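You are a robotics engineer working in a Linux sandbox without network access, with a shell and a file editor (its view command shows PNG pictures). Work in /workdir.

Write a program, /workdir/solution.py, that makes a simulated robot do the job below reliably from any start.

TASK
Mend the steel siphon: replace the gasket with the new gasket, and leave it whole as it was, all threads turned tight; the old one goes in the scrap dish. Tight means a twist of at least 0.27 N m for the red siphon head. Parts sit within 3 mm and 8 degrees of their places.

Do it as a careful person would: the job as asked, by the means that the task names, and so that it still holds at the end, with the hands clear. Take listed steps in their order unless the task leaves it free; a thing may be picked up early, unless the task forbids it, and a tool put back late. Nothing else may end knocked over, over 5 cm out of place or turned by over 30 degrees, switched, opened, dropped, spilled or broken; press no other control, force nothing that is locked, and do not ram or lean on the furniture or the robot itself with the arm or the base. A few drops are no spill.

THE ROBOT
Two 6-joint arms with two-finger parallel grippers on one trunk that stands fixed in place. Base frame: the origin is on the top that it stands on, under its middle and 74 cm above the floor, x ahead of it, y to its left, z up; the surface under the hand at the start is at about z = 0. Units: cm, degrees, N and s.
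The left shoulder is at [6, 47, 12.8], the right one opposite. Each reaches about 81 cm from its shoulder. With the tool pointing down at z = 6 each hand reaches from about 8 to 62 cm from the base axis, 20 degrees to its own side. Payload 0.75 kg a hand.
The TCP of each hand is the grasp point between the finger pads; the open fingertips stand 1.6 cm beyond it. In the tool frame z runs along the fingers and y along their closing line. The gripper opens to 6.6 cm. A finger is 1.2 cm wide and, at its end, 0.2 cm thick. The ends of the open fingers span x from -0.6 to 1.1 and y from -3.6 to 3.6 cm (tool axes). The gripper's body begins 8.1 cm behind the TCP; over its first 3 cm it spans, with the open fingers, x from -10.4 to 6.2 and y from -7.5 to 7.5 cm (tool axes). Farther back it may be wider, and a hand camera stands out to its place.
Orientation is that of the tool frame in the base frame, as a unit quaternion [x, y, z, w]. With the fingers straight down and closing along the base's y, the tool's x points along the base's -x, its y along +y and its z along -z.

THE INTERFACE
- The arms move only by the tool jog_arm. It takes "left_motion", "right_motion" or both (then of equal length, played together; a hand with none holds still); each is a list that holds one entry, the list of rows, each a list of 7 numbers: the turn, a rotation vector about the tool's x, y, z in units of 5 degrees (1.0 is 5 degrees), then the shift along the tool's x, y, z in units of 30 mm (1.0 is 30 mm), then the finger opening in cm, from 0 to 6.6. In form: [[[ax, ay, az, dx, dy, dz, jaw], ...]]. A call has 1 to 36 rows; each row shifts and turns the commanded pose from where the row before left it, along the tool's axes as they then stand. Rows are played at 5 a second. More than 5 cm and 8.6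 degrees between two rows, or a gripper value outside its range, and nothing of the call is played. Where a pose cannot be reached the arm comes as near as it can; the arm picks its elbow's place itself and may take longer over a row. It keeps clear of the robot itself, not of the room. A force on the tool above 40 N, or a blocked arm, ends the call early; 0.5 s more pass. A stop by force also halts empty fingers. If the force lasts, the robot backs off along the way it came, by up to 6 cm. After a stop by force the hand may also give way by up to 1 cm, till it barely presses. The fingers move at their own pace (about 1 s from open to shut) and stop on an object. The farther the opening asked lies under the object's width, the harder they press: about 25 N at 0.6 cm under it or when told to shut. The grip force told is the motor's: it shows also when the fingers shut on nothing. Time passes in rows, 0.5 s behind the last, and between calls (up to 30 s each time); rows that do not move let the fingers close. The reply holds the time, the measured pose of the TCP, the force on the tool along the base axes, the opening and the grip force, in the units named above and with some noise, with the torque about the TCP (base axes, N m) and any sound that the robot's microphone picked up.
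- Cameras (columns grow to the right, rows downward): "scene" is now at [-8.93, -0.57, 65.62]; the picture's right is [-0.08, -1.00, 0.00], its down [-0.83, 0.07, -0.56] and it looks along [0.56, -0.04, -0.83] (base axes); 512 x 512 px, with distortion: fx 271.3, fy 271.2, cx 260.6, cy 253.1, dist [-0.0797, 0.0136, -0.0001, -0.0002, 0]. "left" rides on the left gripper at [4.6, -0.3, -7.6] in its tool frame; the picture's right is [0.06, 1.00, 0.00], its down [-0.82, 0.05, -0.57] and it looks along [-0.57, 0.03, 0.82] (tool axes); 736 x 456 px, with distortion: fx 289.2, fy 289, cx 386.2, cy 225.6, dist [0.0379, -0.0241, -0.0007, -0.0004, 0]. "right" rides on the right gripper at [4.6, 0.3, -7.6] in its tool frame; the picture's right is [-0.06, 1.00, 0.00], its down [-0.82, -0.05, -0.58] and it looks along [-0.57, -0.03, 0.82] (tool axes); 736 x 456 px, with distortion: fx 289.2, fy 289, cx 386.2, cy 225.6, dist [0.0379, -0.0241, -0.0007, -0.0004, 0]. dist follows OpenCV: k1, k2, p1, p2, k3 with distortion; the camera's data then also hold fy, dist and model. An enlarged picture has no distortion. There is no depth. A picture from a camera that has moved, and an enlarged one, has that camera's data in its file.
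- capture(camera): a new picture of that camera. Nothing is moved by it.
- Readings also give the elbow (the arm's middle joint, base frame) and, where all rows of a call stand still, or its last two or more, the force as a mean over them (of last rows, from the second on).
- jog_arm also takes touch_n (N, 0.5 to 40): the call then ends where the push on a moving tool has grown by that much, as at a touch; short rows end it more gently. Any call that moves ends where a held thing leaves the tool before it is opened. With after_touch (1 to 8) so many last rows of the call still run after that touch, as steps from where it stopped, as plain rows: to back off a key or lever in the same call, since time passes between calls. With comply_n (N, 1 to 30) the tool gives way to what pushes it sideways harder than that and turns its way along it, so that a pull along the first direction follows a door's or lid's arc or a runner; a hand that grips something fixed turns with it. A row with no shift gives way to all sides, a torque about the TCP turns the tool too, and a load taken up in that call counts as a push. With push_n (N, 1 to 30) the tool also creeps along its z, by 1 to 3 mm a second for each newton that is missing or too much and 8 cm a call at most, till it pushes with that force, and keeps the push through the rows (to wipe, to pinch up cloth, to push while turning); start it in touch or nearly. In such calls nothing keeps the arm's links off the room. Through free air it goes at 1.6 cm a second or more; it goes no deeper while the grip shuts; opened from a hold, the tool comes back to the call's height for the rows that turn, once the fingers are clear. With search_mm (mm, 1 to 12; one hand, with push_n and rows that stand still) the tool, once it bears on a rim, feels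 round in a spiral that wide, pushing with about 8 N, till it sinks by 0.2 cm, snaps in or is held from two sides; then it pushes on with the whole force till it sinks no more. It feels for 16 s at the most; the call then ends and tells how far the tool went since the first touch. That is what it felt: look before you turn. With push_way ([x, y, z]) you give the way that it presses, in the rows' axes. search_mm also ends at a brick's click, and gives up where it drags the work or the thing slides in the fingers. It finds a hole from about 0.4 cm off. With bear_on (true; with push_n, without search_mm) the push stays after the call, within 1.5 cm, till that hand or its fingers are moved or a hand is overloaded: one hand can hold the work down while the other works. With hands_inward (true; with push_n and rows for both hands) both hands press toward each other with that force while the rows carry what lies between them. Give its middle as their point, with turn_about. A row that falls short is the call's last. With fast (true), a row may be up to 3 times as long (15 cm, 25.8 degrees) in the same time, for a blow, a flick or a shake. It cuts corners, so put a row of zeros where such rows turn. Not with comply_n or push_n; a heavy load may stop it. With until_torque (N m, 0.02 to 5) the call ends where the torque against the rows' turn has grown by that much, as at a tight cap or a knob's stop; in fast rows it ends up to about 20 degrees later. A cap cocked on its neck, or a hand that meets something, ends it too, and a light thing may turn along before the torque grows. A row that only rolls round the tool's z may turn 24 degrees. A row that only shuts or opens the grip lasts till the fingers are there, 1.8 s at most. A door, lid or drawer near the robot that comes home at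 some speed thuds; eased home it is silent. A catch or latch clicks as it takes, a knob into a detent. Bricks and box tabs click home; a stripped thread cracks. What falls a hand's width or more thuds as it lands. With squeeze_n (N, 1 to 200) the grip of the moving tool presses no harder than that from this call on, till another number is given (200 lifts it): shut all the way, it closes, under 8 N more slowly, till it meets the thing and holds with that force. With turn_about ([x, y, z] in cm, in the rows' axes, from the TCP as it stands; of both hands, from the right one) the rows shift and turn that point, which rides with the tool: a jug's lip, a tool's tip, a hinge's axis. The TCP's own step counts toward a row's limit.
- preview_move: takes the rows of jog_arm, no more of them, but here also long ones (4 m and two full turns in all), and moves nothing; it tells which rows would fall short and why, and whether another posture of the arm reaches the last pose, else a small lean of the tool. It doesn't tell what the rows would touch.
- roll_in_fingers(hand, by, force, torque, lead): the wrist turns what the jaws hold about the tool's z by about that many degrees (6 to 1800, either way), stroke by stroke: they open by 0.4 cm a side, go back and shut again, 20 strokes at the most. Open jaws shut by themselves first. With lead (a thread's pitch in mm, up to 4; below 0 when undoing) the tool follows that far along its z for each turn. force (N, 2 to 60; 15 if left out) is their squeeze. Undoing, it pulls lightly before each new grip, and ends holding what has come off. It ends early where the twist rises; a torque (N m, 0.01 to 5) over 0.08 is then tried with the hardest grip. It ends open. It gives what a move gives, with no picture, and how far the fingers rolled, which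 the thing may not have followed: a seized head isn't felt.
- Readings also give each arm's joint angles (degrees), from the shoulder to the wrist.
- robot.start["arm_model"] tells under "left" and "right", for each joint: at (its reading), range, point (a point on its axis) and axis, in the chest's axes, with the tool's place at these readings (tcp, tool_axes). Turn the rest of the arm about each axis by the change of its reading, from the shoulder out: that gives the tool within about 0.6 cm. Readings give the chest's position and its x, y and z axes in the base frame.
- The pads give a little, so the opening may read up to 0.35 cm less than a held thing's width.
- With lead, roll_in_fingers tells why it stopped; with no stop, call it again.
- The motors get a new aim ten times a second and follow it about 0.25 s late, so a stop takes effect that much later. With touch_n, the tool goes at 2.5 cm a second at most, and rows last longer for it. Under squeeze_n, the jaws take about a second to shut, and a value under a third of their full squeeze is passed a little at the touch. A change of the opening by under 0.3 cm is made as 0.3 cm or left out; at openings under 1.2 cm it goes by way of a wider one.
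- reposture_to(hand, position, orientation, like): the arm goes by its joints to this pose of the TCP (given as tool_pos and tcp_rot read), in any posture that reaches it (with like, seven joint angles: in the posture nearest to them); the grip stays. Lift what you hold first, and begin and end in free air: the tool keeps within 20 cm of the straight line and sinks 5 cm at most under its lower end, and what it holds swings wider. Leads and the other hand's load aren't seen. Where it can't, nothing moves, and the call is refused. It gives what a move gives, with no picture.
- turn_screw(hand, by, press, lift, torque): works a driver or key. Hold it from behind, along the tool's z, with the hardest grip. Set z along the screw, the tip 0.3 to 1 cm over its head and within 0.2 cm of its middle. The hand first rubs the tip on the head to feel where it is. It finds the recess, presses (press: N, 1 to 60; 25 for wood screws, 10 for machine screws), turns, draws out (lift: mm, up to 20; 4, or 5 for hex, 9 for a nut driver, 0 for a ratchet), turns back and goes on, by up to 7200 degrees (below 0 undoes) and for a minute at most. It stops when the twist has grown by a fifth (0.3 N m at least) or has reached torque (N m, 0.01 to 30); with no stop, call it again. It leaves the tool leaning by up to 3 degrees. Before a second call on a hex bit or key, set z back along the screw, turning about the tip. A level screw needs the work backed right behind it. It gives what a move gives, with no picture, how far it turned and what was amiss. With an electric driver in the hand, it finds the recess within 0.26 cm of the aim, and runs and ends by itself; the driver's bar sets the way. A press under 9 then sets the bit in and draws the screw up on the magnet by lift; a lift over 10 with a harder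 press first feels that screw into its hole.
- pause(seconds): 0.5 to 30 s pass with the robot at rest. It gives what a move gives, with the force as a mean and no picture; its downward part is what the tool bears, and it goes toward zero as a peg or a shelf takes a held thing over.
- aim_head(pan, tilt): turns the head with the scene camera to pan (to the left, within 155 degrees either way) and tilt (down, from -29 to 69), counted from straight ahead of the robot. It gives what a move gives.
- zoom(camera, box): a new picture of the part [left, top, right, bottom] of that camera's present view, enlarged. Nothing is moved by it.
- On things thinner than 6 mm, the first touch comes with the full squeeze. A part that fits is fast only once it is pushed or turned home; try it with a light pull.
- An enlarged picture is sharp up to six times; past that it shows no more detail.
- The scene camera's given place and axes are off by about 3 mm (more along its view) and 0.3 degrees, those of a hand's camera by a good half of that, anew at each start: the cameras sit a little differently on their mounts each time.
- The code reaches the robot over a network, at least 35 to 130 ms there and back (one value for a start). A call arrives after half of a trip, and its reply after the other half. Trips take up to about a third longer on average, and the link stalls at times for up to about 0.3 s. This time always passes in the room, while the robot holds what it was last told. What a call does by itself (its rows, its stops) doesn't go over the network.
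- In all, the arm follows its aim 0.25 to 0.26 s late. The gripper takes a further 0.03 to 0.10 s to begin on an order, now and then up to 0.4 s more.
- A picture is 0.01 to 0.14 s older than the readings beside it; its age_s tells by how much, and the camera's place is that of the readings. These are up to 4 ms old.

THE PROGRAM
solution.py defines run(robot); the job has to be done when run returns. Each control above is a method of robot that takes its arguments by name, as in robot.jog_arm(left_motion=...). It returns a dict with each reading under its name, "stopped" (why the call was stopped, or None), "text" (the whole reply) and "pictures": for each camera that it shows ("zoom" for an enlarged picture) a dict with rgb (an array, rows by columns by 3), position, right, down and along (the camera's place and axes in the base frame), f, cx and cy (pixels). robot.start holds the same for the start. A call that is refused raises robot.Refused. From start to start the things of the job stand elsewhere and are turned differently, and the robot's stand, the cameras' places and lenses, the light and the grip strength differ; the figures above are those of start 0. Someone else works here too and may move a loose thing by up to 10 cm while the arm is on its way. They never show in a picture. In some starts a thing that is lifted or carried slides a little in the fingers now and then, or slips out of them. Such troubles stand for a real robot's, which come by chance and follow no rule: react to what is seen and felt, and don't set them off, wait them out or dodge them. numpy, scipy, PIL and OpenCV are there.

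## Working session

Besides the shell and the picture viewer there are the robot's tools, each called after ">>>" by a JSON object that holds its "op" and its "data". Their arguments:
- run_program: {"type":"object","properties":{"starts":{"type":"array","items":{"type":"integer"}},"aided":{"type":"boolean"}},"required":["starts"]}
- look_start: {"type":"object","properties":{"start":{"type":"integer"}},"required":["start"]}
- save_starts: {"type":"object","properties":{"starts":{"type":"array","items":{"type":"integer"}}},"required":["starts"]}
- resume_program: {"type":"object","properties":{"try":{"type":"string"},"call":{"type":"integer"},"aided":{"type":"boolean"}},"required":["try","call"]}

Start 0 reads:
clock: 0.0
left_tool_pos: [30.08, 18.73, 36.08]
left_tcp_rot: [0.002, 1.0, 0.008, -0.007]
left_ft_force: [0.1, -0.2, 0.9]
left_moment: [-0.02, 0.02, 0.01]
left_finger_gap: 6.61
left_gripper_force: 0.0
left_joint angles: [49.6, 10.9, 0.0, 49.3, 0.1, 121.0, 49.3]
left_elbow: [13.49, 38.21, 41.11]
right_tool_pos: [30.02, -46.91, 32.43]
right_tcp_rot: [-0.003, 1.0, -0.001, -0.008]
right_ft_force: [0.0, -0.1, 0.0]
right_moment: [0.0, 0.05, 0.01]
right_finger_gap: 6.61
right_gripper_force: 0.0
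right_joint angles: [0.3, -19.1, 0.0, 91.0, -0.1, 109.0, -0.2]
right_elbow: [1.82, -46.99, 43.09]
chest position: [-0.02, 0.0, 12.79]
chest axes: [[1.0, 0.0, 0.0], [0.0, 1.0, 0.0], [0.0, 0.0, 1.0]]
head pan, tilt: [-4.6, 56.1]
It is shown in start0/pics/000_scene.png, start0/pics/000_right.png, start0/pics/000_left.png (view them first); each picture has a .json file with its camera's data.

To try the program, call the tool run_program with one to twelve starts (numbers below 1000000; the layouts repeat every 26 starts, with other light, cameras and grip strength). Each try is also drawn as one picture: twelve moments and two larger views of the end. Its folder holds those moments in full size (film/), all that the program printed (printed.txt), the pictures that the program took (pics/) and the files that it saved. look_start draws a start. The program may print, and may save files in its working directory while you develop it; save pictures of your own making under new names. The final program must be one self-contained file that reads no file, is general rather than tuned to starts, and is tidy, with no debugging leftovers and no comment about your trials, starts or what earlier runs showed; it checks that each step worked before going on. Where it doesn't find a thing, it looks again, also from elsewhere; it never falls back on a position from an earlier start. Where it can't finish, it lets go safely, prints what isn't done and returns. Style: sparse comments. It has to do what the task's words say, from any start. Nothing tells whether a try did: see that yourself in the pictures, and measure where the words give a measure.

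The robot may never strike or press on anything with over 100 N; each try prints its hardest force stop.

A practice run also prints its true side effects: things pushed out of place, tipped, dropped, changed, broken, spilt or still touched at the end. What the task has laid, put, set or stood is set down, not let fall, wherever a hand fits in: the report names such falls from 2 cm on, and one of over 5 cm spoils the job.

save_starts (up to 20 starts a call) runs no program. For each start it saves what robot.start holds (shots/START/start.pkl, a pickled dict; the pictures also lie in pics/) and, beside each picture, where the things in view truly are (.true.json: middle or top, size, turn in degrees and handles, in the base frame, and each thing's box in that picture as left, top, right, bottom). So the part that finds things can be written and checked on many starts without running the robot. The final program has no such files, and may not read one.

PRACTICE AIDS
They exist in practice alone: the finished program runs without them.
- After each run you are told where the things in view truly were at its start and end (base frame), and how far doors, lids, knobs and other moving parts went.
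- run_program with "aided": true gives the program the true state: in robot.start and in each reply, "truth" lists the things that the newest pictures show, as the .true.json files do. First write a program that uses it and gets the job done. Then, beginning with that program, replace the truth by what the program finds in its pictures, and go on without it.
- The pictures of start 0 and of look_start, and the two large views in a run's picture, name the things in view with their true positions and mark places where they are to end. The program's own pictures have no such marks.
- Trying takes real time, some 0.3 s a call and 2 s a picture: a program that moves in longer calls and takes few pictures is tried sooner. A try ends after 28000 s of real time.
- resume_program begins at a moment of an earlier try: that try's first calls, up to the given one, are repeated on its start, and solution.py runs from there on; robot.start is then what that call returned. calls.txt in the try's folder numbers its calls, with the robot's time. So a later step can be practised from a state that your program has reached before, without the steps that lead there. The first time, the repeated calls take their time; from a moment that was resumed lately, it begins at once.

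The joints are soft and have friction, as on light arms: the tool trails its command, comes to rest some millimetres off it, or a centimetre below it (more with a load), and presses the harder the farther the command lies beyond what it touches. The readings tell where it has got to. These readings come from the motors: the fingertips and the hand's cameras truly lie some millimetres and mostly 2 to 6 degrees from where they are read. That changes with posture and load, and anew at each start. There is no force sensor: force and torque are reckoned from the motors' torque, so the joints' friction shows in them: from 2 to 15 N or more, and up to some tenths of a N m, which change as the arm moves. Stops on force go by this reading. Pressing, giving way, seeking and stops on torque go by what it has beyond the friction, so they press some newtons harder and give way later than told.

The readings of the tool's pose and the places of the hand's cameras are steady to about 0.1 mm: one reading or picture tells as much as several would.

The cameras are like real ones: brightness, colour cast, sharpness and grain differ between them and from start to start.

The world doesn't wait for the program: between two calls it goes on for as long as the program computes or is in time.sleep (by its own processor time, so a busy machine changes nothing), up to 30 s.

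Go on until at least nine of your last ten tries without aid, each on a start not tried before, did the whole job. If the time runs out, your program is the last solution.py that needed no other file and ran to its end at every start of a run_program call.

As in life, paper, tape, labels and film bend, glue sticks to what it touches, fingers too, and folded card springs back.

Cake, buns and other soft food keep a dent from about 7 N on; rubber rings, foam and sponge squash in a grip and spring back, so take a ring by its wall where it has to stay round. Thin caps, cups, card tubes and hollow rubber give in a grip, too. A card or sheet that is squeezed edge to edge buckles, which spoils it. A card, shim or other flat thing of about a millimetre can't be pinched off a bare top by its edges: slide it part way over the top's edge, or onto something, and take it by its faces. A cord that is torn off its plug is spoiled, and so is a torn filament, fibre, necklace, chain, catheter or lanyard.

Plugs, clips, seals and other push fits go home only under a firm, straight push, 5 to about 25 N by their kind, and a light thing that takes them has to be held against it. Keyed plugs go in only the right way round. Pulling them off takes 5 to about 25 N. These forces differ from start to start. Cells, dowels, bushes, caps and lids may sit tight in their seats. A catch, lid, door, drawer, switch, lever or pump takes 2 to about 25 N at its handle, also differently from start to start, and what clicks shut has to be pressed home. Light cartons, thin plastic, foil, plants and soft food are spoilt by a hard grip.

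```bash
cd /workdir; ls -laR . | head -50; cat start0/pics/*.json; nproc; python3 -V; pip list 2>/dev/null
```

```text
.:
total 16
drwxr-xr-x  4 agent agent 4096 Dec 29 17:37 .
drwxr-xr-x 22 root  root  4096 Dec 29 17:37 ..
drwxr-xr-x  2 agent agent 4096 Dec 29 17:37 pics
drwxr-xr-x  3 agent agent 4096 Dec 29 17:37 start0

./pics:
total 8
drwxr-xr-x 2 agent agent 4096 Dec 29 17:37 .
drwxr-xr-x 4 agent agent 4096 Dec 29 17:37 ..

./start0:
total 12
drwxr-xr-x 3 agent agent 4096 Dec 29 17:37 .
drwxr-xr-x 4 agent agent 4096 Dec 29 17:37 ..
drwxr-xr-x 2 agent agent 4096 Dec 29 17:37 pics

./start0/pics:
total 1272
drwxr-xr-x 2 agent agent   4096 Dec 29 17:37 .
drwxr-xr-x 3 agent agent   4096 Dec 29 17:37 ..
-rw-r--r-- 1 agent agent    271 Jan  1  1970 000_left.json
-rw-r--r-- 1 agent agent 451970 Jan  1  1970 000_left.png
-rw-r--r-- 1 agent agent    278 Jan  1  1970 000_right.json
-rw-r--r-- 1 agent agent 421934 Jan  1  1970 000_right.png
-rw-r--r-- 1 agent agent    275 Jan  1  1970 000_scene.json
-rw-r--r-- 1 agent agent 398593 Jan  1  1970 000_scene.png
{"position": [25.6, 18.28, 43.7], "right": [-0.0561, 0.9983, 0.0155], "down": [0.8242, 0.0376, 0.565], "along": [0.5635, 0.0445, -0.8249], "f": 289.2, "cx": 386.2, "cy": 225.6, "fy": 289.0, "dist": [0.0379, -0.0241, -0.0007, -0.0004, 0], "model": "radial", "age_s": 0.05}{"position": [25.54, -46.67, 40.13], "right": [0.0522, 0.9986, -0.0024], "down": [0.8252, -0.0418, 0.5633], "along": [0.5624, -0.0314, -0.8263], "f": 289.2, "cx": 386.2, "cy": 225.6, "fy": 289.0, "dist": [0.0379, -0.0241, -0.0007, -0.0004, 0], "model": "radial", "age_s": 0.029}{"position": [-8.93, -0.57, 65.62], "right": [-0.0795, -0.9968, 0.0], "down": [-0.8275, 0.066, -0.5576], "along": [0.5558, -0.0443, -0.8301], "f": 271.3, "cx": 260.6, "cy": 253.1, "fy":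 271.2, "dist": [-0.0797, 0.0136, -0.0001, -0.0002, 0], "model": "radial", "age_s": 0.028}2
Python 3.13.15
```

View /workdir/start0/pics/000_scene.png

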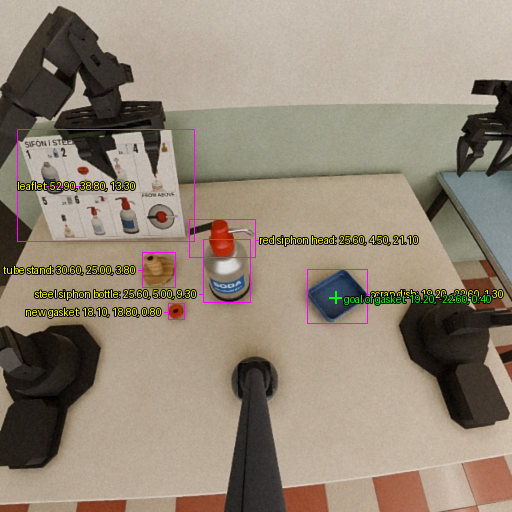

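View /workdir/start0/pics/000_right.png

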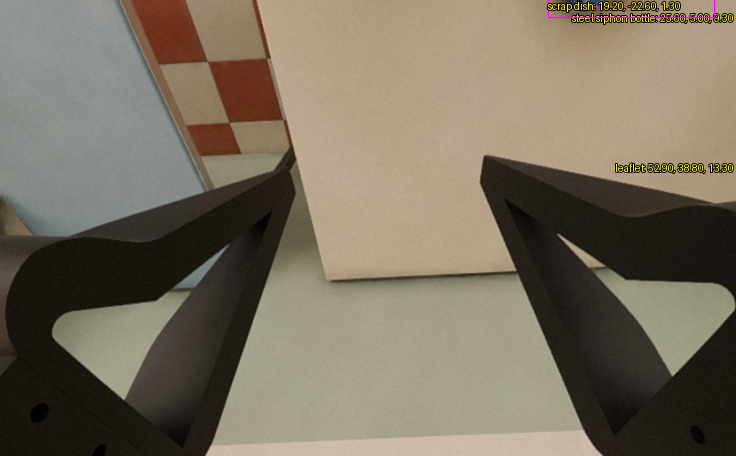

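View /workdir/start0/pics/000_left.png

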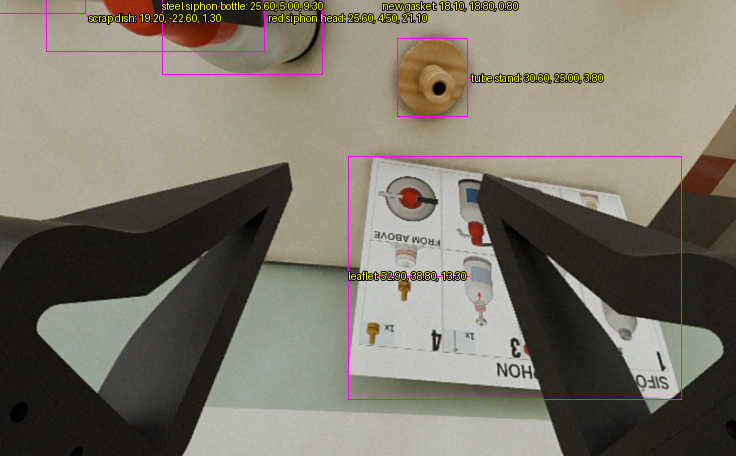

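>>> {"op": "save_starts", "data": {"starts": [0,1,2,3,4,5,6,7,8,9,10,11,12]}}

```text
shots/0: start.pkl, pics/000_scene.true.json, pics/000_right.true.json, pics/000_left.true.json
shots/1: start.pkl, pics/000_scene.true.json, pics/000_right.true.json, pics/000_left.true.json
shots/2: start.pkl, pics/000_scene.true.json, pics/000_right.true.json, pics/000_left.true.json
shots/3: start.pkl, pics/000_scene.true.json, pics/000_right.true.json, pics/000_left.true.json
shots/4: start.pkl, pics/000_scene.true.json, pics/000_right.true.json, pics/000_left.true.json
shots/5: start.pkl, pics/000_scene.true.json, pics/000_right.true.json, pics/000_left.true.json
shots/6: start.pkl, pics/000_scene.true.json, pics/000_right.true.json, pics/000_left.true.json
shots/7: start.pkl, pics/000_scene.true.json, pics/000_right.true.json, pics/000_left.true.json
shots/8: start.pkl, pics/000_scene.true.json, pics/000_right.true.json, pics/000_left.true.json
shots/9: start.pkl, pics/000_scene.true.json, pics/000_right.true.json, pics/000_left.true.json
shots/10: start.pkl, pics/000_scene.true.json, pics/000_right.true.json, pics/000_left.true.json
shots/11: start.pkl, pics/000_scene.true.json, pics/000_right.true.json, pics/000_left.true.json
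shots/12: start.pkl, pics/000_scene.true.json, pics/000_right.true.json, pics/000_left.true.json
```

>>> {"op": "look_start", "data": {"start": 1}}

```text
clock: 0.0
left_tool_pos: [25.16, 14.45, 36.13]
left_tcp_rot: [0.002, 1.0, 0.008, -0.005]
left_ft_force: [0.1, -0.1, -0.7]
left_moment: [0.01, 0.0, 0.0]
left_finger_gap: 6.6
left_gripper_force: 0.0
left_joint angles: [59.5, 12.5, 0.0, 46.8, 0.1, 121.8, 59.3]
left_elbow: [12.32, 36.4, 40.82]
right_tool_pos: [30.02, -47.0, 32.43]
right_tcp_rot: [0.002, 1.0, -0.001, -0.009]
right_ft_force: [-0.1, 0.0, -0.4]
right_moment: [-0.01, -0.01, 0.0]
right_finger_gap: 6.6
right_gripper_force: 0.1
right_joint angles: [0.1, -19.0, 0.0, 91.0, -0.1, 109.0, 0.2]
right_elbow: [1.8, -47.0, 43.11]
chest position: [0.0, -0.01, 12.82]
chest axes: [[1.0, 0.0, 0.0], [0.0, 1.0, 0.0], [0.0, 0.0, 1.0]]
head pan, tilt: [-12.7, 64.0]
pictures: runs/002_start1/pics/000_scene.png, runs/002_start1/pics/000_right.png, runs/002_start1/pics/000_left.png
```

```bash
cd /workdir; ls; ls runs runs/*; for i in 0 1 2; do cat shots/$i/pics/000_scene.true.json; echo; done; python3 -c "
import pickle
s=pickle.load(open('shots/0/start.pkl','rb'))
for k,v in s.items():
    if k=='pictures':
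        for c,p in v.items(): print(c,{a:(b if a!='rgb' else b.shape) for a,b in p.items()})
    else: print(k,':',v)
"
```

```text
pics
runs
shots
start0
runs:
002_start1

runs/002_start1:
pics
{"time_s": 0.0, "things": [{"name": "new gasket", "centre": [18.1, 18.8, 0.8], "size": [3.7, 3.7, 1.6], "yaw": 129.0, "tilt": 0, "foot_top_z": [0.0, 1.6], "box": [168, 303, 184, 319]}, {"name": "red siphon head", "centre": [25.6, 4.5, 21.1], "size": [13.0, 5.2, 7.6], "yaw": -90.0, "tilt": 0, "foot_top_z": [17.3, 24.9], "box": [189, 219, 255, 257]}, {"name": "scrap dish", "top": [19.2, -22.6, 0.4], "size": [12.4, 9.4], "yaw": -63.0}, {"name": "steel siphon bottle", "centre": [25.6, 5.0, 9.3], "size": [11.0, 11.0, 18.5], "yaw": -90.0, "tilt": 0, "foot_top_z": [0.0, 18.5], "box": [203, 239, 250, 302]}, {"name": "tube stand", "centre": [30.6, 25.0, 3.8], "size": [9.0, 9.0, 7.5], "yaw": -90.0, "tilt": 0, "foot_top_z": [0.0, 7.5], "box": [142, 252, 175, 287]}, {"name": "leaflet", "centre": [52.9, 38.8, 13.3], "size": [42.0, 19.3, 26.5], "yaw": -93.0, "tilt": 0, "foot_top_z": [0.0, 26.5], "box": [17, 129, 194, 241]}, {"name": "scrap dish", "centre": [19.2, -22.6, 1.3], "size": [13.0, 10.0, 2.5], "yaw": -63.0, "tilt": 0, "foot_top_z": [0.0, 2.5], "box": [307, 269, 367, 323]}]}
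{"time_s": 0.0, "things": [{"name": "new gasket", "centre": [6.2, 17.7, 0.8], "size": [3.7, 3.7, 1.6], "yaw": 121.0, "tilt": 0, "foot_top_z": [0.0, 1.6], "box": [165, 316, 181, 333]}, {"name": "red siphon head", "centre": [25.6, 4.5, 21.1], "size": [13.0, 5.2, 7.6], "yaw": -90.0, "tilt": 0, "foot_top_z": [17.3, 24.9], "box": [164, 188, 228, 225]}, {"name": "scrap dish", "top": [14.2, -13.2, 0.4], "size": [12.4, 9.4], "yaw": -84.0}, {"name": "steel siphon bottle", "centre": [25.6, 5.0, 9.3], "size": [11.0, 11.0, 18.5], "yaw": -90.0, "tilt": 0, "foot_top_z": [0.0, 18.5], "box": [182, 207, 231, 267]}, {"name": "tube stand", "centre": [30.6, 25.0, 3.8], "size": [9.0, 9.0, 7.5], "yaw": -90.0, "tilt": 0, "foot_top_z": [0.0, 7.5], "box": [126, 229, 159, 262]}]}
{"time_s": 0.0, "things": [{"name": "new gasket", "centre": [17.9, 27.2, 0.8], "size": [3.7, 3.7, 1.6], "yaw": 113.0, "tilt": 0, "foot_top_z": [0.0, 1.6], "box": [206, 249, 220, 261]}, {"name": "red siphon head", "centre": [30.6, 9.5, 21.1], "size": [13.0, 5.2, 7.6], "yaw": -90.0, "tilt": 0, "foot_top_z": [17.3, 24.9], "box": [267, 175, 323, 211]}, {"name": "scrap dish", "top": [13.0, -9.7, 0.4], "size": [12.4, 9.4], "yaw": -92.0}, {"name": "tube stand", "centre": [35.6, 30.0, 3.8], "size": [9.0, 9.0, 7.5], "yaw": -90.0, "tilt": 0, "foot_top_z": [0.0, 7.5], "box": [217, 189, 245, 220]}, {"name": "steel siphon bottle", "centre": [30.6, 10.0, 9.3], "size": [11.0, 11.0, 18.5], "yaw": -90.0, "tilt": 0, "foot_top_z": [0.0, 18.5], "box": [266, 198, 309, 256]}, {"name": "leaflet", "centre": [55.7, 42.3, 13.3], "size": [42.0, 19.3, 26.5], "yaw": -84.0, "tilt": 0, "foot_top_z": [0.0, 26.5], "box": [153, 72, 289, 190]}]}
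stopped : None
text : clock: 0.0
left_tool_pos: [30.08, 18.73, 36.08]
left_tcp_rot: [0.002, 1.0, 0.008, -0.007]
left_ft_force: [0.1, -0.2, 0.9]
left_moment: [-0.02, 0.02, 0.01]
left_finger_gap: 6.61
left_gripper_force: 0.0
left_joint angles: [49.6, 10.9, 0.0, 49.3, 0.1, 121.0, 49.3]
left_elbow: [13.49, 38.21, 41.11]
right_tool_pos: [30.02, -46.91, 32.43]
right_tcp_rot: [-0.003, 1.0, -0.001, -0.008]
right_ft_force: [0.0, -0.1, 0.0]
right_moment: [0.0, 0.05, 0.01]
right_finger_gap: 6.61
right_gripper_force: 0.0
right_joint angles: [0.3, -19.1, 0.0, 91.0, -0.1, 109.0, -0.2]
right_elbow: [1.82, -46.99, 43.09]
chest position: [-0.02, 0.0, 12.79]
chest axes: [[1.0, 0.0, 0.0], [0.0, 1.0, 0.0], [0.0, 0.0, 1.0]]
head pan, tilt: [-4.6, 56.1]
clock : 0.0
left_tool_pos : [30.08, 18.73, 36.08]
left_tcp_rot : [0.002, 1.0, 0.008, -0.007]
left_ft_force : [0.1, -0.2, 0.9]
left_moment : [-0.02, 0.02, 0.01]
left_finger_gap : 6.61
left_gripper_force : 0.0
left_joint angles : [49.6, 10.9, 0.0, 49.3, 0.1, 121.0, 49.3]
left_elbow : [13.49, 38.21, 41.11]
right_tool_pos : [30.02, -46.91, 32.43]
right_tcp_rot : [-0.003, 1.0, -0.001, -0.008]
right_ft_force : [0.0, -0.1, 0.0]
right_moment : [0.0, 0.05, 0.01]
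right_finger_gap : 6.61
right_gripper_force : 0.0
right_joint angles : [0.3, -19.1, 0.0, 91.0, -0.1, 109.0, -0.2]
right_elbow : [1.82, -46.99, 43.09]
chest position : [-0.02, 0.0, 12.79]
chest axes : [[1.0, 0.0, 0.0], [0.0, 1.0, 0.0], [0.0, 0.0, 1.0]]
head pan, tilt : [-4.6, 56.1]
scene {'position': array([-8.93, -0.57, 65.62]), 'right': array([-0.0795, -0.9968,  0.    ]), 'down': array([-0.8275,  0.066 , -0.5576]), 'along': array([ 0.5558, -0.0443, -0.8301]), 'f': 271.3, 'cx': 260.6, 'cy': 253.1, 'fy': 271.2, 'dist': array([-0.0797,  0.0136, -0.0001, -0.0002,  0.    ]), 'model': 'radial', 'age_s': 0.028, 'rgb': (512, 512, 3)}
right {'position': array([ 25.54, -46.67,  40.13]), 'right': array([ 0.0522,  0.9986, -0.0024]), 'down': array([ 0.8252, -0.0418,  0.5633]), 'along': array([ 0.5624, -0.0314, -0.8263]), 'f': 289.2, 'cx': 386.2, 'cy': 225.6, 'fy': 289.0, 'dist': array([ 0.0379, -0.0241, -0.0007, -0.0004,  0.    ]), 'model': 'radial', 'age_s': 0.029, 'rgb': (456, 736, 3)}
left {'position': array([25.6 , 18.28, 43.7 ]), 'right': array([-0.0561,  0.9983,  0.0155]), 'down': array([0.8242, 0.0376, 0.565 ]), 'along': array([ 0.5635,  0.0445, -0.8249]), 'f': 289.2, 'cx': 386.2, 'cy': 225.6, 'fy': 289.0, 'dist': array([ 0.0379, -0.0241, -0.0007, -0.0004,  0.    ]), 'model': 'radial', 'age_s': 0.05, 'rgb': (456, 736, 3)}
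arm_model : {'left': {'at': [49.55, 10.9, 0.01, 49.26, 0.09, 121.05, 49.35], 'range': [[-175.0, 175.0], [-104.0, 70.0], [0.0, 0.0], [2.0, 178.0], [-175.0, 175.0], [-105.0, 126.0], [-175.0, 175.0]], 'point': [[6.0, 47.0, -4.8], [6.0, 47.0, 0.0], [6.0, 47.0, 0.0], [13.47, 38.23, 28.34], [24.73, 25.03, 38.29], [30.36, 18.43, 43.26], [30.2, 18.59, 32.79]], 'axis': [[0.0, 0.0, -1.0], [0.761, 0.6488, 0.0], [0.0, 0.0, 0.0], [0.761, 0.6488, 0.0], [-0.5627, 0.6601, -0.4976], [0.7615, 0.6482, -0.0014], [0.0147, -0.0152, 0.9998]], 'slides': [False, False, False, False, False, False, False], 'tcp': [30.07, 18.73, 23.29], 'tool_axes': [[-0.9999, 0.0035, 0.014], [0.0037, 0.9999, 0.0151], [-0.0139, 0.0152, -0.9998]]}, 'right': {'at': [0.25, -19.05, 0.0, 91.0, -0.08, 108.99, -0.24], 'range': [[-175.0, 175.0], [-104.0, 70.0], [0.0, 0.0], [2.0, 178.0], [-175.0, 175.0], [-105.0, 126.0], [-175.0, 175.0]], 'point': [[6.0, -47.0, -4.8], [6.0, -47.0, 0.0], [6.0, -47.0, 0.0], [1.84, -47.02, 30.3], [20.85, -46.93, 36.5], [30.36, -46.89, 39.6], [30.19, -46.91, 29.13]], 'axis': [[0.0, 0.0, 1.0], [-0.0044, 1.0, 0.0], [0.0, 0.0, 0.0], [-0.0044, 1.0, 0.0], [0.9507, 0.0042, 0.31], [-0.004, 1.0, -0.0013], [-0.0162, -0.0014, -0.9999]], 'slides': [False, False, False, False, False, False, False], 'tcp': [30.04, -46.92, 19.63], 'tool_axes': [[-0.9999, -0.0074, 0.0154], [-0.0074, 1.0, -0.0013], [-0.0154, -0.0014, -0.9999]]}}
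```

View /workdir/runs/002_start1/pics/000_scene.png

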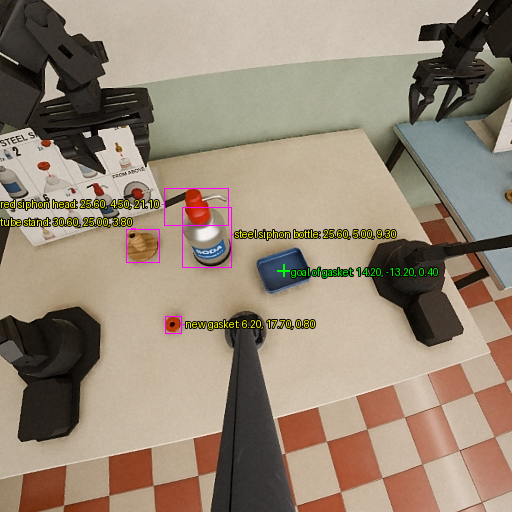

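>>> {"op": "save_starts", "data": {"starts": [13,14,15,16,17,18,19,20,21,22,23,24,25]}}

```text
shots/13: start.pkl, pics/000_scene.true.json, pics/000_right.true.json, pics/000_left.true.json
shots/14: start.pkl, pics/000_scene.true.json, pics/000_right.true.json, pics/000_left.true.json
shots/15: start.pkl, pics/000_scene.true.json, pics/000_right.true.json, pics/000_left.true.json
shots/16: start.pkl, pics/000_scene.true.json, pics/000_right.true.json, pics/000_left.true.json
shots/17: start.pkl, pics/000_scene.true.json, pics/000_right.true.json, pics/000_left.true.json
shots/18: start.pkl, pics/000_scene.true.json, pics/000_right.true.json, pics/000_left.true.json
shots/19: start.pkl, pics/000_scene.true.json, pics/000_right.true.json, pics/000_left.true.json
shots/20: start.pkl, pics/000_scene.true.json, pics/000_right.true.json, pics/000_left.true.json
shots/21: start.pkl, pics/000_scene.true.json, pics/000_right.true.json, pics/000_left.true.json
shots/22: start.pkl, pics/000_scene.true.json, pics/000_right.true.json, pics/000_left.true.json
shots/23: start.pkl, pics/000_scene.true.json, pics/000_right.true.json, pics/000_left.true.json
shots/24: start.pkl, pics/000_scene.true.json, pics/000_right.true.json, pics/000_left.true.json
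shots/25: start.pkl, pics/000_scene.true.json, pics/000_right.true.json, pics/000_left.true.json
```

```bash
cd /workdir; cat > solution.py <<'E'
import numpy as np
from PIL import Image
def run(robot):
    r=robot.jog_arm(left_motion=[[[0,0,0,0,1,0,6.6]]*1+[[0,0,0,1,-0.5,-0.3,6.6]]*4])
    print(r['text']); print(r.keys(), r['pictures'].keys())
    r=robot.zoom(camera='scene',box=[10,120,200,250])
    print(r['text'])
    r=robot.zoom(camera='scene',box=[20,135,110,195])
    r=robot.zoom(camera='scene',box=[100,135,190,195])
    r=robot.zoom(camera='scene',box=[30,185,120,245])
    r=robot.zoom(camera='scene',box=[105,185,195,245])
    r=robot.zoom(camera='scene',box=[180,210,280,310])
    r=robot.zoom(camera='scene',box=[125,245,210,330])
    print({k:v for k,v in r['pictures']['zoom'].items() if k!='rgb'}, r['pictures']['zoom']['rgb'].shape)
E
```

```text
(no output)
```

>>> {"op": "run_program", "data": {"starts": [0], "aided": true}}

```text
start 0: the program ran to its end; ended at 2 s after 8 calls; force stops 0; side effects: none; picture: runs/004_start0/film.png
truly, at the start (base frame, cm): new gasket middle [18.1, 18.8, 0.8], turned 129.0 degrees; red siphon head middle [25.6, 4.5, 21.1], turned -90.0 degrees; scrap dish top [19.2, -22.6, 0.4], turned -63.0 degrees; steel siphon bottle middle [25.6, 5.0, 9.3], turned -90.0 degrees; tube stand middle [30.6, 25.0, 3.8], turned -90.0 degrees; leaflet middle [52.9, 38.8, 13.3], turned -93.0 degrees; scrap dish middle [19.2, -22.6, 1.3], turned -63.0 degrees
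truly, at the end (base frame, cm): new gasket middle [18.1, 18.8, 0.8], turned 129.0 degrees; red siphon head middle [25.6, 4.5, 21.1], turned -90.0 degrees; scrap dish top [19.2, -22.6, 0.4], turned -63.0 degrees; steel siphon bottle middle [25.6, 5.0, 9.3], turned -90.0 degrees; tube stand middle [30.6, 25.0, 3.8], turned -90.0 degrees; scrap dish middle [19.2, -22.6, 1.3], turned -63.0 degrees
clock: 1.6
left_tool_pos: [19.85, 16.83, 39.19]
left_tcp_rot: [0.003, 1.0, 0.007, -0.004]
left_ft_force: [-3.5, 7.9, -9.2]
left_moment: [-0.1, -0.01, -0.1]
left_finger_gap: 6.61
left_gripper_force: 0.1
left_joint angles: [65.3, 5.6, 0.0, 49.7, 0.2, 125.7, 65.0]
left_elbow: [9.69, 38.91, 42.09]
left hand out of reach, approached as far as the arm can: row 5 (row 5: joint 5 at its end (1 is at the shoulder); short by 2.2 cm and 0.0 degrees)
right_tool_pos: [30.03, -46.91, 32.43]
right_tcp_rot: [-0.003, 1.0, -0.001, -0.008]
right_ft_force: [1.4, -1.0, 0.4]
right_moment: [0.03, 0.13, 0.01]
right_finger_gap: 6.61
right_gripper_force: 0.2
right_joint angles: [0.3, -19.1, 0.0, 91.0, -0.1, 109.0, -0.2]
right_elbow: [1.82, -46.99, 43.09]
left joints allow a turn about the tool's z of: [240.0, -110.0]
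chest position: [-0.02, 0.0, 12.79]
chest axes: [[1.0, 0.0, 0.0], [0.0, 1.0, 0.0], [0.0, 0.0, 1.0]]
head pan, tilt: [-4.6, 56.1]
dict_keys(['stopped', 'text', 'clock', 'left_tool_pos', 'left_tcp_rot', 'left_ft_force', 'left_moment', 'left_finger_gap', 'left_gripper_force', 'left_joint angles', 'left_elbow', 'left hand out of reach, approached as far as the arm can', 'right_tool_pos', 'right_tcp_rot', 'right_ft_force', 'right_moment', 'right_finger_gap', 'right_gripper_force', 'right_joint angles', 'right_elbow', "left joints allow a turn about the tool's z of", 'chest position', 'chest axes', 'head pan, tilt', 'truth', 'pictures']) dict_keys([])
2.42 times; it has an f, cx and cy of its own
{'position': array([-8.93, -0.57, 65.62]), 'right': array([-0.0795, -0.9968,  0.    ]), 'down': array([-0.8275,  0.066 , -0.5576]), 'along': array([ 0.5558, -0.0443, -0.8301]), 'f': 1571.3, 'cx': 805.7, 'cy': 51.1, 'age_s': 0.031} (512, 512, 3)
```

```bash
cd /workdir; ls -R runs/004_start0; cat runs/004_start0/calls.txt; python3 -c "
import json,glob
for i in range(26):
    T={}
    for f in glob.glob(f'shots/{i}/pics/*.true.json'):
        for t in json.load(open(f))['things']:
            if 'centre' in t: T[t['name']]=t
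    import pickle
    s=pickle.load(open(f'shots/{i}/start.pkl','rb'))
    print(i,' | '.join(f\"{k[:10]} {v['centre']} {v['yaw']} {v['size'] if i<30 else ''}\" for k,v in sorted(T.items())))
    print('    ',s['left_tool_pos'],s['right_tool_pos'],s['head pan, tilt'],s['chest position'],s['pictures']['scene']['position'])
"
```

```text
runs/004_start0:
calls.txt
film
film.png
pics
printed.txt
solution.py

runs/004_start0/film:
00_0s.png
01_0s.png
02_0s.png
03_0s.png
04_0s.png
05_0s.png
06_2s.png
07_2s.png
08_2s.png
09_2s.png
10_2s.png
11_2s.png

runs/004_start0/pics:
000_left.json
000_left.png
000_right.json
000_right.png
000_scene.json
000_scene.png
002_zoom.json
002_zoom.png
003_zoom.json
003_zoom.png
004_zoom.json
004_zoom.png
005_zoom.json
005_zoom.png
006_zoom.json
006_zoom.png
007_zoom.json
007_zoom.png
008_zoom.json
008_zoom.png
1 1.6 s jog_arm
2 1.6 s zoom
3 1.7 s zoom
4 1.8 s zoom
5 1.9 s zoom
6 1.9 s zoom
7 2.0 s zoom
8 2.1 s zoom
0 leaflet [52.9, 38.8, 13.3] -93.0 [42.0, 19.3, 26.5] | new gasket [18.1, 18.8, 0.8] 129.0 [3.7, 3.7, 1.6] | red siphon [25.6, 4.5, 21.1] -90.0 [13.0, 5.2, 7.6] | scrap dish [19.2, -22.6, 1.3] -63.0 [13.0, 10.0, 2.5] | steel siph [25.6, 5.0, 9.3] -90.0 [11.0, 11.0, 18.5] | tube stand [30.6, 25.0, 3.8] -90.0 [9.0, 9.0, 7.5]
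     [30.08, 18.73, 36.08] [30.02, -46.91, 32.43] [-4.6, 56.1] [-0.02, 0.0, 12.79] [-8.93 -0.57 65.62]
1 new gasket [6.2, 17.7, 0.8] 121.0 [3.7, 3.7, 1.6] | red siphon [25.6, 4.5, 21.1] -90.0 [13.0, 5.2, 7.6] | steel siph [25.6, 5.0, 9.3] -90.0 [11.0, 11.0, 18.5] | tube stand [30.6, 25.0, 3.8] -90.0 [9.0, 9.0, 7.5]
     [25.16, 14.45, 36.13] [30.02, -47.0, 32.43] [-12.7, 64.0] [0.0, -0.01, 12.82] [-9.95 -1.36 64.71]
2 leaflet [55.7, 42.3, 13.3] -84.0 [42.0, 19.3, 26.5] | new gasket [17.9, 27.2, 0.8] 113.0 [3.7, 3.7, 1.6] | red siphon [30.6, 9.5, 21.1] -90.0 [13.0, 5.2, 7.6] | steel siph [30.6, 10.0, 9.3] -90.0 [11.0, 11.0, 18.5] | tube stand [35.6, 30.0, 3.8] -90.0 [9.0, 9.0, 7.5]
     [29.67, 29.63, 36.18] [30.02, -47.0, 32.4] [21.0, 61.0] [0.0, 0.01, 12.79] [-9.88  2.35 65.04]
3 leaflet [45.9, 32.8, 13.3] -100.0 [42.0, 19.3, 26.5] | new gasket [4.9, 20.2, 0.8] -54.0 [3.7, 3.7, 1.6] | red siphon [20.6, 9.5, 21.1] -90.0 [13.0, 5.2, 7.6] | scrap dish [20.2, -22.3, 1.3] -89.0 [13.0, 10.0, 2.5] | steel siph [20.6, 10.0, 9.3] -90.0 [11.0, 11.0, 18.5] | tube stand [25.6, 30.0, 3.8] -90.0 [9.0, 9.0, 7.5]
     [29.36, 29.89, 38.89] [30.06, -46.99, 32.42] [-11.3, 66.4] [-0.0, 0.0, 12.81] [-10.22  -1.15  64.46]
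4 leaflet [46.7, 43.7, 13.3] -92.0 [42.0, 19.3, 26.5] | new gasket [29.9, 18.2, 0.8] -175.0 [3.7, 3.7, 1.6] | red siphon [20.6, 9.5, 21.1] -90.0 [13.0, 5.2, 7.6] | scrap dish [20.6, -22.8, 1.3] -107.0 [13.0, 10.0, 2.5] | steel siph [20.6, 10.0, 9.3] -90.0 [11.0, 11.0, 18.5] | tube stand [25.6, 30.0, 3.8] -90.0 [9.0, 9.0, 7.5]
     [30.4, 28.89, 36.2] [30.02, -46.97, 32.39] [-10.2, 62.1] [-0.01, 0.01, 12.78] [-9.68 -1.13 64.91]
5 leaflet [42.3, 50.6, 13.3] -90.0 [42.0, 19.3, 26.5] | new gasket [9.5, 18.8, 0.8] 98.0 [3.7, 3.7, 1.6] | red siphon [20.6, 9.5, 21.1] -90.0 [13.0, 5.2, 7.6] | steel siph [20.6, 10.0, 9.3] -90.0 [11.0, 11.0, 18.5] | tube stand [25.6, 30.0, 3.8] -90.0 [9.0, 9.0, 7.5]
     [28.65, 30.57, 36.28] [30.02, -46.99, 32.43] [7.4, 63.3] [0.0, -0.01, 12.8] [-9.78  0.81 64.78]
6 leaflet [45.3, 31.0, 13.3] -100.0 [42.0, 19.3, 26.5] | new gasket [10.8, 1.3, 0.8] 77.0 [3.7, 3.7, 1.6] | red siphon [20.6, -0.5, 21.1] -90.0 [13.0, 5.2, 7.6] | steel siph [20.6, 0.0, 9.3] -90.0 [11.0, 11.0, 18.5] | tube stand [25.6, 20.0, 3.8] -90.0 [9.0, 9.0, 7.5]
     [30.08, 47.07, 35.62] [30.42, -18.08, 36.13] [-22.8, 66.7] [-0.02, -0.01, 12.79] [-10.6   -2.27  64.42]
7 leaflet [49.4, 49.3, 13.3] -86.0 [42.0, 19.3, 26.5] | new gasket [21.5, 21.3, 0.8] 50.0 [3.7, 3.7, 1.6] | red siphon [25.6, 9.5, 21.1] -90.0 [13.0, 5.2, 7.6] | steel siph [25.6, 10.0, 9.3] -90.0 [11.0, 11.0, 18.5] | tube stand [30.6, 30.0, 3.8] -90.0 [9.0, 9.0, 7.5]
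     [31.12, 28.05, 36.19] [30.0, -46.99, 32.45] [6.2, 62.5] [-0.01, 0.02, 12.81] [-9.66  0.68 64.87]
8 leaflet [50.9, 40.4, 13.3] -81.0 [42.0, 19.3, 26.5] | new gasket [24.8, 36.4, 0.8] -150.0 [3.7, 3.7, 1.6] | red siphon [25.6, 4.5, 21.1] -90.0 [13.0, 5.2, 7.6] | steel siph [25.6, 5.0, 9.3] -90.0 [11.0, 11.0, 18.5] | tube stand [30.6, 25.0, 3.8] -90.0 [9.0, 9.0, 7.5]
     [26.54, 23.51, 36.21] [30.03, -47.03, 32.39] [12.1, 57.8] [-0.01, -0.0, 12.81] [-9.24  1.45 65.42]
9 new gasket [14.3, 20.9, 0.8] 16.0 [3.7, 3.7, 1.6] | red siphon [30.6, 9.5, 21.1] -90.0 [13.0, 5.2, 7.6] | steel siph [30.6, 10.0, 9.3] -90.0 [11.0, 11.0, 18.5] | tube stand [35.6, 30.0, 3.8] -90.0 [9.0, 9.0, 7.5]
     [27.77, 22.05, 36.15] [30.05, -46.99, 32.43] [4.3, 66.9] [0.01, -0.01, 12.8] [-10.19   0.44  64.4 ]
10 new gasket [10.0, 25.7, 0.8] 48.0 [3.7, 3.7, 1.6] | red siphon [30.6, 9.5, 21.1] -90.0 [13.0, 5.2, 7.6] | steel siph [30.6, 10.0, 9.3] -90.0 [11.0, 11.0, 18.5] | tube stand [35.6, 30.0, 3.8] -90.0 [9.0, 9.0, 7.5]
     [27.1, 22.87, 36.13] [30.03, -47.01, 32.41] [10.2, 49.5] [-0.02, -0.0, 12.8] [-8.38  1.37 66.49]
11 leaflet [54.6, 51.5, 13.3] -91.0 [42.0, 19.3, 26.5] | new gasket [14.1, 22.3, 0.8] 47.0 [3.7, 3.7, 1.6] | red siphon [30.6, 9.5, 21.1] -90.0 [13.0, 5.2, 7.6] | steel siph [30.6, 10.0, 9.3] -90.0 [11.0, 11.0, 18.5] | tube stand [35.6, 30.0, 3.8] -90.0 [9.0, 9.0, 7.5]
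     [29.01, 30.25, 36.25] [30.06, -47.02, 32.41] [12.5, 56.6] [0.01, -0.01, 12.79] [-9.13  1.52 65.56]
12 leaflet [43.2, 38.6, 13.3] -85.0 [42.0, 19.3, 26.5] | new gasket [18.8, 15.5, 0.8] -143.0 [3.7, 3.7, 1.6] | red siphon [20.6, 4.5, 21.1] -90.0 [13.0, 5.2, 7.6] | steel siph [20.6, 5.0, 9.3] -90.0 [11.0, 11.0, 18.5] | tube stand [25.6, 25.0, 3.8] -90.0 [9.0, 9.0, 7.5]
     [28.72, 20.76, 36.2] [30.02, -46.98, 32.42] [-8.8, 59.1] [-0.0, 0.0, 12.79] [-9.31 -1.03 65.26]
13 leaflet [57.7, 38.5, 13.3] -83.0 [42.0, 19.3, 26.5] | new gasket [20.0, 22.1, 0.8] 65.0 [3.7, 3.7, 1.6] | red siphon [30.6, 9.5, 21.1] -90.0 [13.0, 5.2, 7.6] | steel siph [30.6, 10.0, 9.3] -90.0 [11.0, 11.0, 18.5] | tube stand [35.6, 30.0, 3.8] -90.0 [9.0, 9.0, 7.5]
     [26.77, 23.26, 36.21] [30.03, -47.05, 32.41] [14.4, 54.6] [0.0, -0.0, 12.81] [-8.98  1.79 65.8 ]
14 leaflet [44.4, 33.8, 13.3] -96.0 [42.0, 19.3, 26.5] | new gasket [14.8, 25.0, 0.8] 5.0 [3.7, 3.7, 1.6] | red siphon [20.6, 4.5, 21.1] -90.0 [13.0, 5.2, 7.6] | steel siph [20.6, 5.0, 9.3] -90.0 [11.0, 11.0, 18.5] | tube stand [25.6, 25.0, 3.8] -90.0 [9.0, 9.0, 7.5]
     [28.61, 21.05, 36.21] [30.04, -46.94, 32.41] [-1.3, 57.3] [0.0, -0.02, 12.82] [-9.04 -0.16 65.47]
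15 leaflet [50.7, 40.0, 13.3] -96.0 [42.0, 19.3, 26.5] | new gasket [5.9, 31.3, 0.8] -154.0 [3.7, 3.7, 1.6] | red siphon [25.6, 9.5, 21.1] -90.0 [13.0, 5.2, 7.6] | steel siph [25.6, 10.0, 9.3] -90.0 [11.0, 11.0, 18.5] | tube stand [30.6, 30.0, 3.8] -90.0 [9.0, 9.0, 7.5]
     [27.02, 32.11, 36.24] [30.06, -46.99, 32.43] [8.5, 68.5] [0.01, -0.01, 12.8] [-10.45   0.83  64.24]
16 leaflet [51.7, 40.2, 13.3] -90.0 [42.0, 19.3, 26.5] | new gasket [10.7, 16.9, 0.8] 90.0 [3.7, 3.7, 1.6] | red siphon [25.6, 9.5, 21.1] -90.0 [13.0, 5.2, 7.6] | steel siph [25.6, 10.0, 9.3] -90.0 [11.0, 11.0, 18.5] | tube stand [30.6, 30.0, 3.8] -90.0 [9.0, 9.0, 7.5]
     [26.79, 23.28, 36.24] [30.03, -46.95, 32.43] [-6.9, 66.0] [0.02, -0.0, 12.82] [-10.1   -0.71  64.49]
17 leaflet [44.0, 34.6, 13.3] -94.0 [42.0, 19.3, 26.5] | new gasket [16.7, 20.1, 0.8] 47.0 [3.7, 3.7, 1.6] | red siphon [20.6, 9.5, 21.1] -90.0 [13.0, 5.2, 7.6] | steel siph [20.6, 10.0, 9.3] -90.0 [11.0, 11.0, 18.5] | tube stand [25.6, 30.0, 3.8] -90.0 [9.0, 9.0, 7.5]
     [30.56, 33.94, 36.26] [30.04, -46.97, 32.42] [-2.2, 67.9] [0.01, -0.01, 12.81] [-10.3   -0.21  64.31]
18 leaflet [41.8, 30.2, 13.3] -89.0 [42.0, 19.3, 26.5] | new gasket [7.5, 27.5, 0.8] 150.0 [3.7, 3.7, 1.6] | red siphon [20.6, -0.5, 21.1] -90.0 [13.0, 5.2, 7.6] | scrap dish [23.1, -21.0, 1.3] -54.0 [13.0, 10.0, 2.5] | steel siph [20.6, 0.0, 9.3] -90.0 [11.0, 11.0, 18.5] | tube stand [25.6, 20.0, 3.8] -90.0 [9.0, 9.0, 7.5]
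     [25.93, 12.93, 36.11] [26.08, -12.55, 36.11] [4.4, 62.6] [-0.01, 0.01, 12.81] [-9.66  0.49 64.86]
19 new gasket [21.7, 18.1, 0.8] -74.0 [3.7, 3.7, 1.6] | red siphon [30.6, 4.5, 21.1] -90.0 [13.0, 5.2, 7.6] | steel siph [30.6, 5.0, 9.3] -90.0 [11.0, 11.0, 18.5] | tube stand [35.6, 25.0, 3.8] -90.0 [9.0, 9.0, 7.5]
     [30.4, 18.27, 36.15] [30.05, -46.95, 32.41] [8.7, 59.5] [-0.0, -0.03, 12.8] [-9.35  1.02 65.22]
20 leaflet [45.3, 37.8, 13.3] -101.0 [42.0, 19.3, 26.5] | new gasket [6.9, 22.4, 0.8] 87.0 [3.7, 3.7, 1.6] | red siphon [20.6, 9.5, 21.1] -90.0 [13.0, 5.2, 7.6] | steel siph [20.6, 10.0, 9.3] -90.0 [11.0, 11.0, 18.5] | tube stand [25.6, 30.0, 3.8] -90.0 [9.0, 9.0, 7.5]
     [29.12, 30.11, 36.21] [30.06, -47.05, 32.4] [5.8, 62.9] [-0.0, -0.0, 12.79] [-9.7   0.64 64.83]
21 leaflet [54.6, 40.4, 13.3] -92.0 [42.0, 19.3, 26.5] | new gasket [20.4, 39.0, 0.8] -141.0 [3.7, 3.7, 1.6] | red siphon [25.6, 4.5, 21.1] -90.0 [13.0, 5.2, 7.6] | scrap dish [31.8, -18.0, 1.3] -72.0 [13.0, 10.0, 2.5] | steel siph [25.6, 5.0, 9.3] -90.0 [11.0, 11.0, 18.5] | tube stand [30.6, 25.0, 3.8] -90.0 [9.0, 9.0, 7.5]
     [29.16, 20.21, 36.14] [30.05, -46.95, 32.42] [9.6, 62.8] [-0.0, -0.01, 12.8] [-9.75  1.06 64.84]
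22 new gasket [25.1, 16.3, 0.8] 109.0 [3.7, 3.7, 1.6] | red siphon [25.6, 4.5, 21.1] -90.0 [13.0, 5.2, 7.6] | scrap dish [23.4, -13.5, 1.3] -52.0 [13.0, 10.0, 2.5] | steel siph [25.6, 5.0, 9.3] -90.0 [11.0, 11.0, 18.5] | tube stand [30.6, 25.0, 3.8] -90.0 [9.0, 9.0, 7.5]
     [25.71, 13.43, 36.1] [30.01, -46.96, 32.39] [6.1, 56.5] [-0.01, 0.01, 12.81] [-8.98  0.75 65.58]
23 leaflet [45.9, 39.2, 13.3] -82.0 [42.0, 19.3, 26.5] | new gasket [-0.1, 28.3, 0.8] 123.0 [3.7, 3.7, 1.6] | red siphon [20.6, 9.5, 21.1] -90.0 [13.0, 5.2, 7.6] | steel siph [20.6, 10.0, 9.3] -90.0 [11.0, 11.0, 18.5] | tube stand [25.6, 30.0, 3.8] -90.0 [9.0, 9.0, 7.5]
     [25.42, 33.31, 36.28] [30.03, -46.92, 32.41] [22.1, 58.3] [-0.01, -0.01, 12.8] [-9.65  2.58 65.35]
24 leaflet [45.0, 38.0, 13.3] -99.0 [42.0, 19.3, 26.5] | new gasket [14.5, 28.5, 0.8] 126.0 [3.7, 3.7, 1.6] | red siphon [20.6, 9.5, 21.1] -90.0 [13.0, 5.2, 7.6] | scrap dish [25.5, -19.9, 1.3] -86.0 [13.0, 10.0, 2.5] | steel siph [20.6, 10.0, 9.3] -90.0 [11.0, 11.0, 18.5] | tube stand [25.6, 30.0, 3.8] -90.0 [9.0, 9.0, 7.5]
     [28.93, 30.33, 36.25] [30.04, -47.02, 32.42] [1.9, 59.0] [-0.0, -0.0, 12.82] [-9.23  0.23 65.27]
25 leaflet [46.5, 34.9, 13.3] -98.0 [42.0, 19.3, 26.5] | new gasket [7.8, 17.0, 0.8] -41.0 [3.7, 3.7, 1.6] | red siphon [20.6, 9.5, 21.1] -90.0 [13.0, 5.2, 7.6] | steel siph [20.6, 10.0, 9.3] -90.0 [11.0, 11.0, 18.5] | tube stand [25.6, 30.0, 3.8] -90.0 [9.0, 9.0, 7.5]
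     [29.51, 29.81, 36.23] [30.01, -46.93, 32.39] [0.1, 57.3] [0.01, 0.01, 12.8] [-9.030e+00  2.000e-02  6.548e+01]
```

View /workdir/runs/004_start0/film.png

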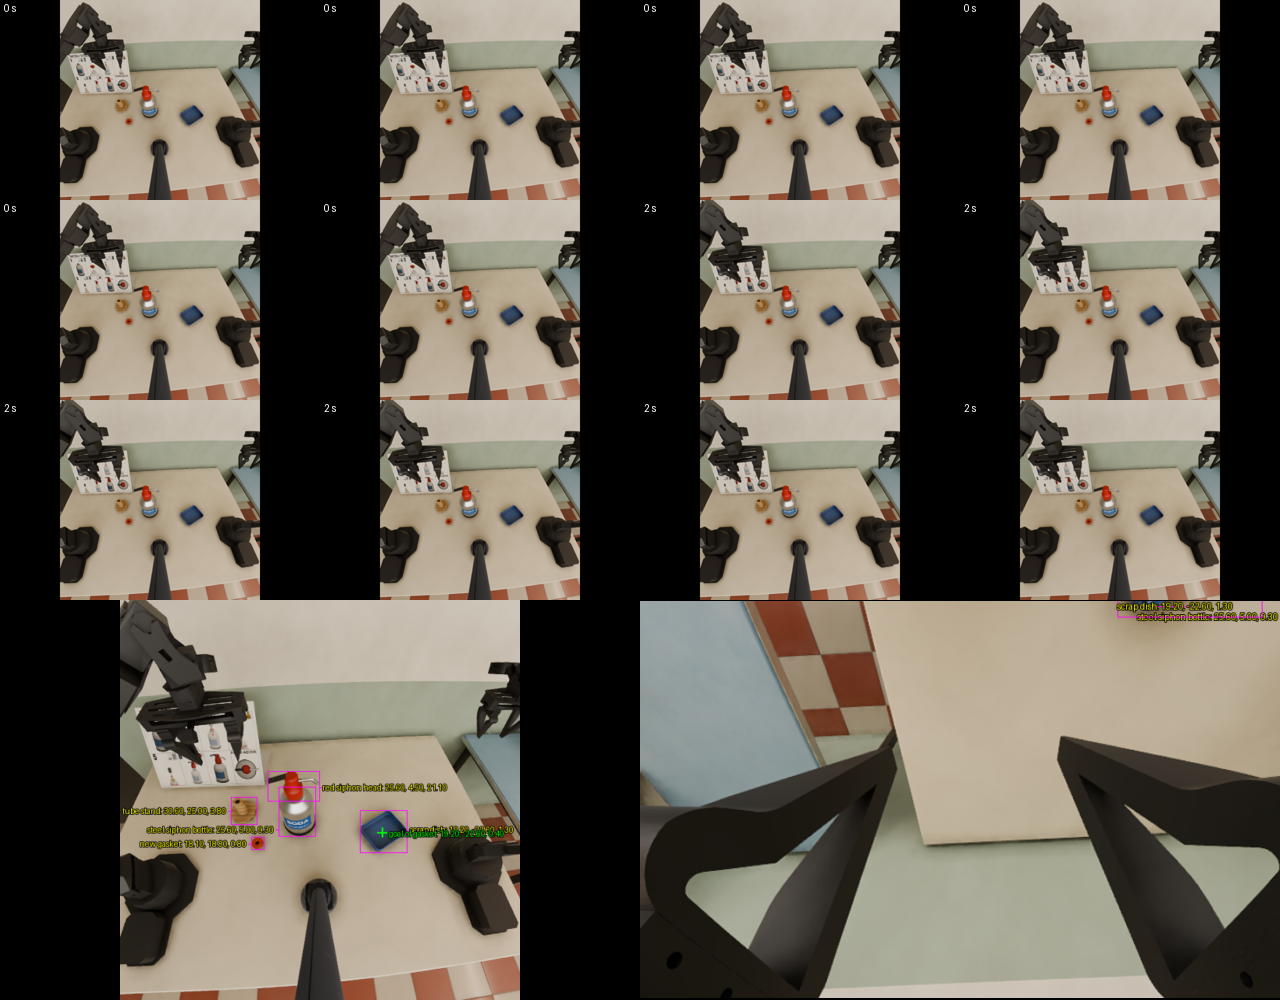

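```bash
cd /workdir; cat > solution.py <<'E'
import numpy as np
from PIL import Image
def run(robot):
    r=robot.jog_arm(left_motion=[[[0,0,0,0,1,0,6.6]]*12+[[0,0,0,1,0,0.3,6.6]]*4])
    print(r['text'])
    r=robot.zoom(camera='scene',box=[10,120,200,250])
    r=robot.zoom(camera='scene',box=[15,130,105,195])
    r=robot.zoom(camera='scene',box=[100,130,190,195])
    r=robot.zoom(camera='scene',box=[30,185,120,245])
    r=robot.zoom(camera='scene',box=[105,185,195,245])
    r=robot.zoom(camera='scene',box=[180,210,280,310])
    r=robot.zoom(camera='scene',box=[125,245,210,330])
E
python3 - <<'E'
from PIL import Image
ims=[Image.open(f'/workdir/shots/{i}/pics/000_scene.png').convert('RGB').resize((384,384)) for i in range(26)]
for k in range(2):
    M=Image.new('RGB',(384*4,384*4))
    for j,im in enumerate(ims[k*13:k*13+13]): M.paste(im,(384*(j%4),384*(j//4)))
    M.save(f'/workdir/pics/all{k}.png')
E
```

```text
(no output)
```

>>> {"op": "run_program", "data": {"starts": [0], "aided": true}}

```text
start 0: the program ran to its end; ended at 4 s after 8 calls; force stops 0; side effects: none; picture: runs/005_start0/film.png
truly, at the start (base frame, cm): new gasket middle [18.1, 18.8, 0.8], turned 129.0 degrees; red siphon head middle [25.6, 4.5, 21.1], turned -90.0 degrees; scrap dish top [19.2, -22.6, 0.4], turned -63.0 degrees; steel siphon bottle middle [25.6, 5.0, 9.3], turned -90.0 degrees; tube stand middle [30.6, 25.0, 3.8], turned -90.0 degrees; leaflet middle [52.9, 38.8, 13.3], turned -93.0 degrees; scrap dish middle [19.2, -22.6, 1.3], turned -63.0 degrees
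truly, at the end (base frame, cm): new gasket middle [18.1, 18.8, 0.8], turned 129.0 degrees; red siphon head middle [25.6, 4.5, 21.1], turned -90.0 degrees; scrap dish top [19.2, -22.6, 0.4], turned -63.0 degrees; scrap dish middle [19.2, -22.6, 1.3], turned -63.0 degrees
clock: 3.8
left_tool_pos: [18.13, 55.12, 33.12]
left_tcp_rot: [0.0, 1.0, -0.001, -0.003]
left_ft_force: [2.1, 0.6, 4.8]
left_moment: [0.08, -0.03, 0.11]
left_finger_gap: 6.61
left_gripper_force: 0.1
left_joint angles: [-33.5, -35.5, 0.0, 101.1, -0.2, 114.9, -33.7]
left_elbow: [-4.51, 40.11, 40.69]
right_tool_pos: [30.03, -46.91, 32.43]
right_tcp_rot: [-0.003, 1.0, -0.001, -0.007]
right_ft_force: [1.3, -1.0, 0.3]
right_moment: [0.03, 0.12, 0.01]
right_finger_gap: 6.61
right_gripper_force: 0.2
right_joint angles: [0.3, -19.1, 0.0, 91.0, -0.1, 108.9, -0.2]
right_elbow: [1.82, -46.99, 43.09]
left joints allow a turn about the tool's z of: [140.0, -210.0]
chest position: [-0.02, 0.0, 12.79]
chest axes: [[1.0, 0.0, 0.0], [0.0, 1.0, 0.0], [0.0, 0.0, 1.0]]
head pan, tilt: [-4.6, 56.1]
```

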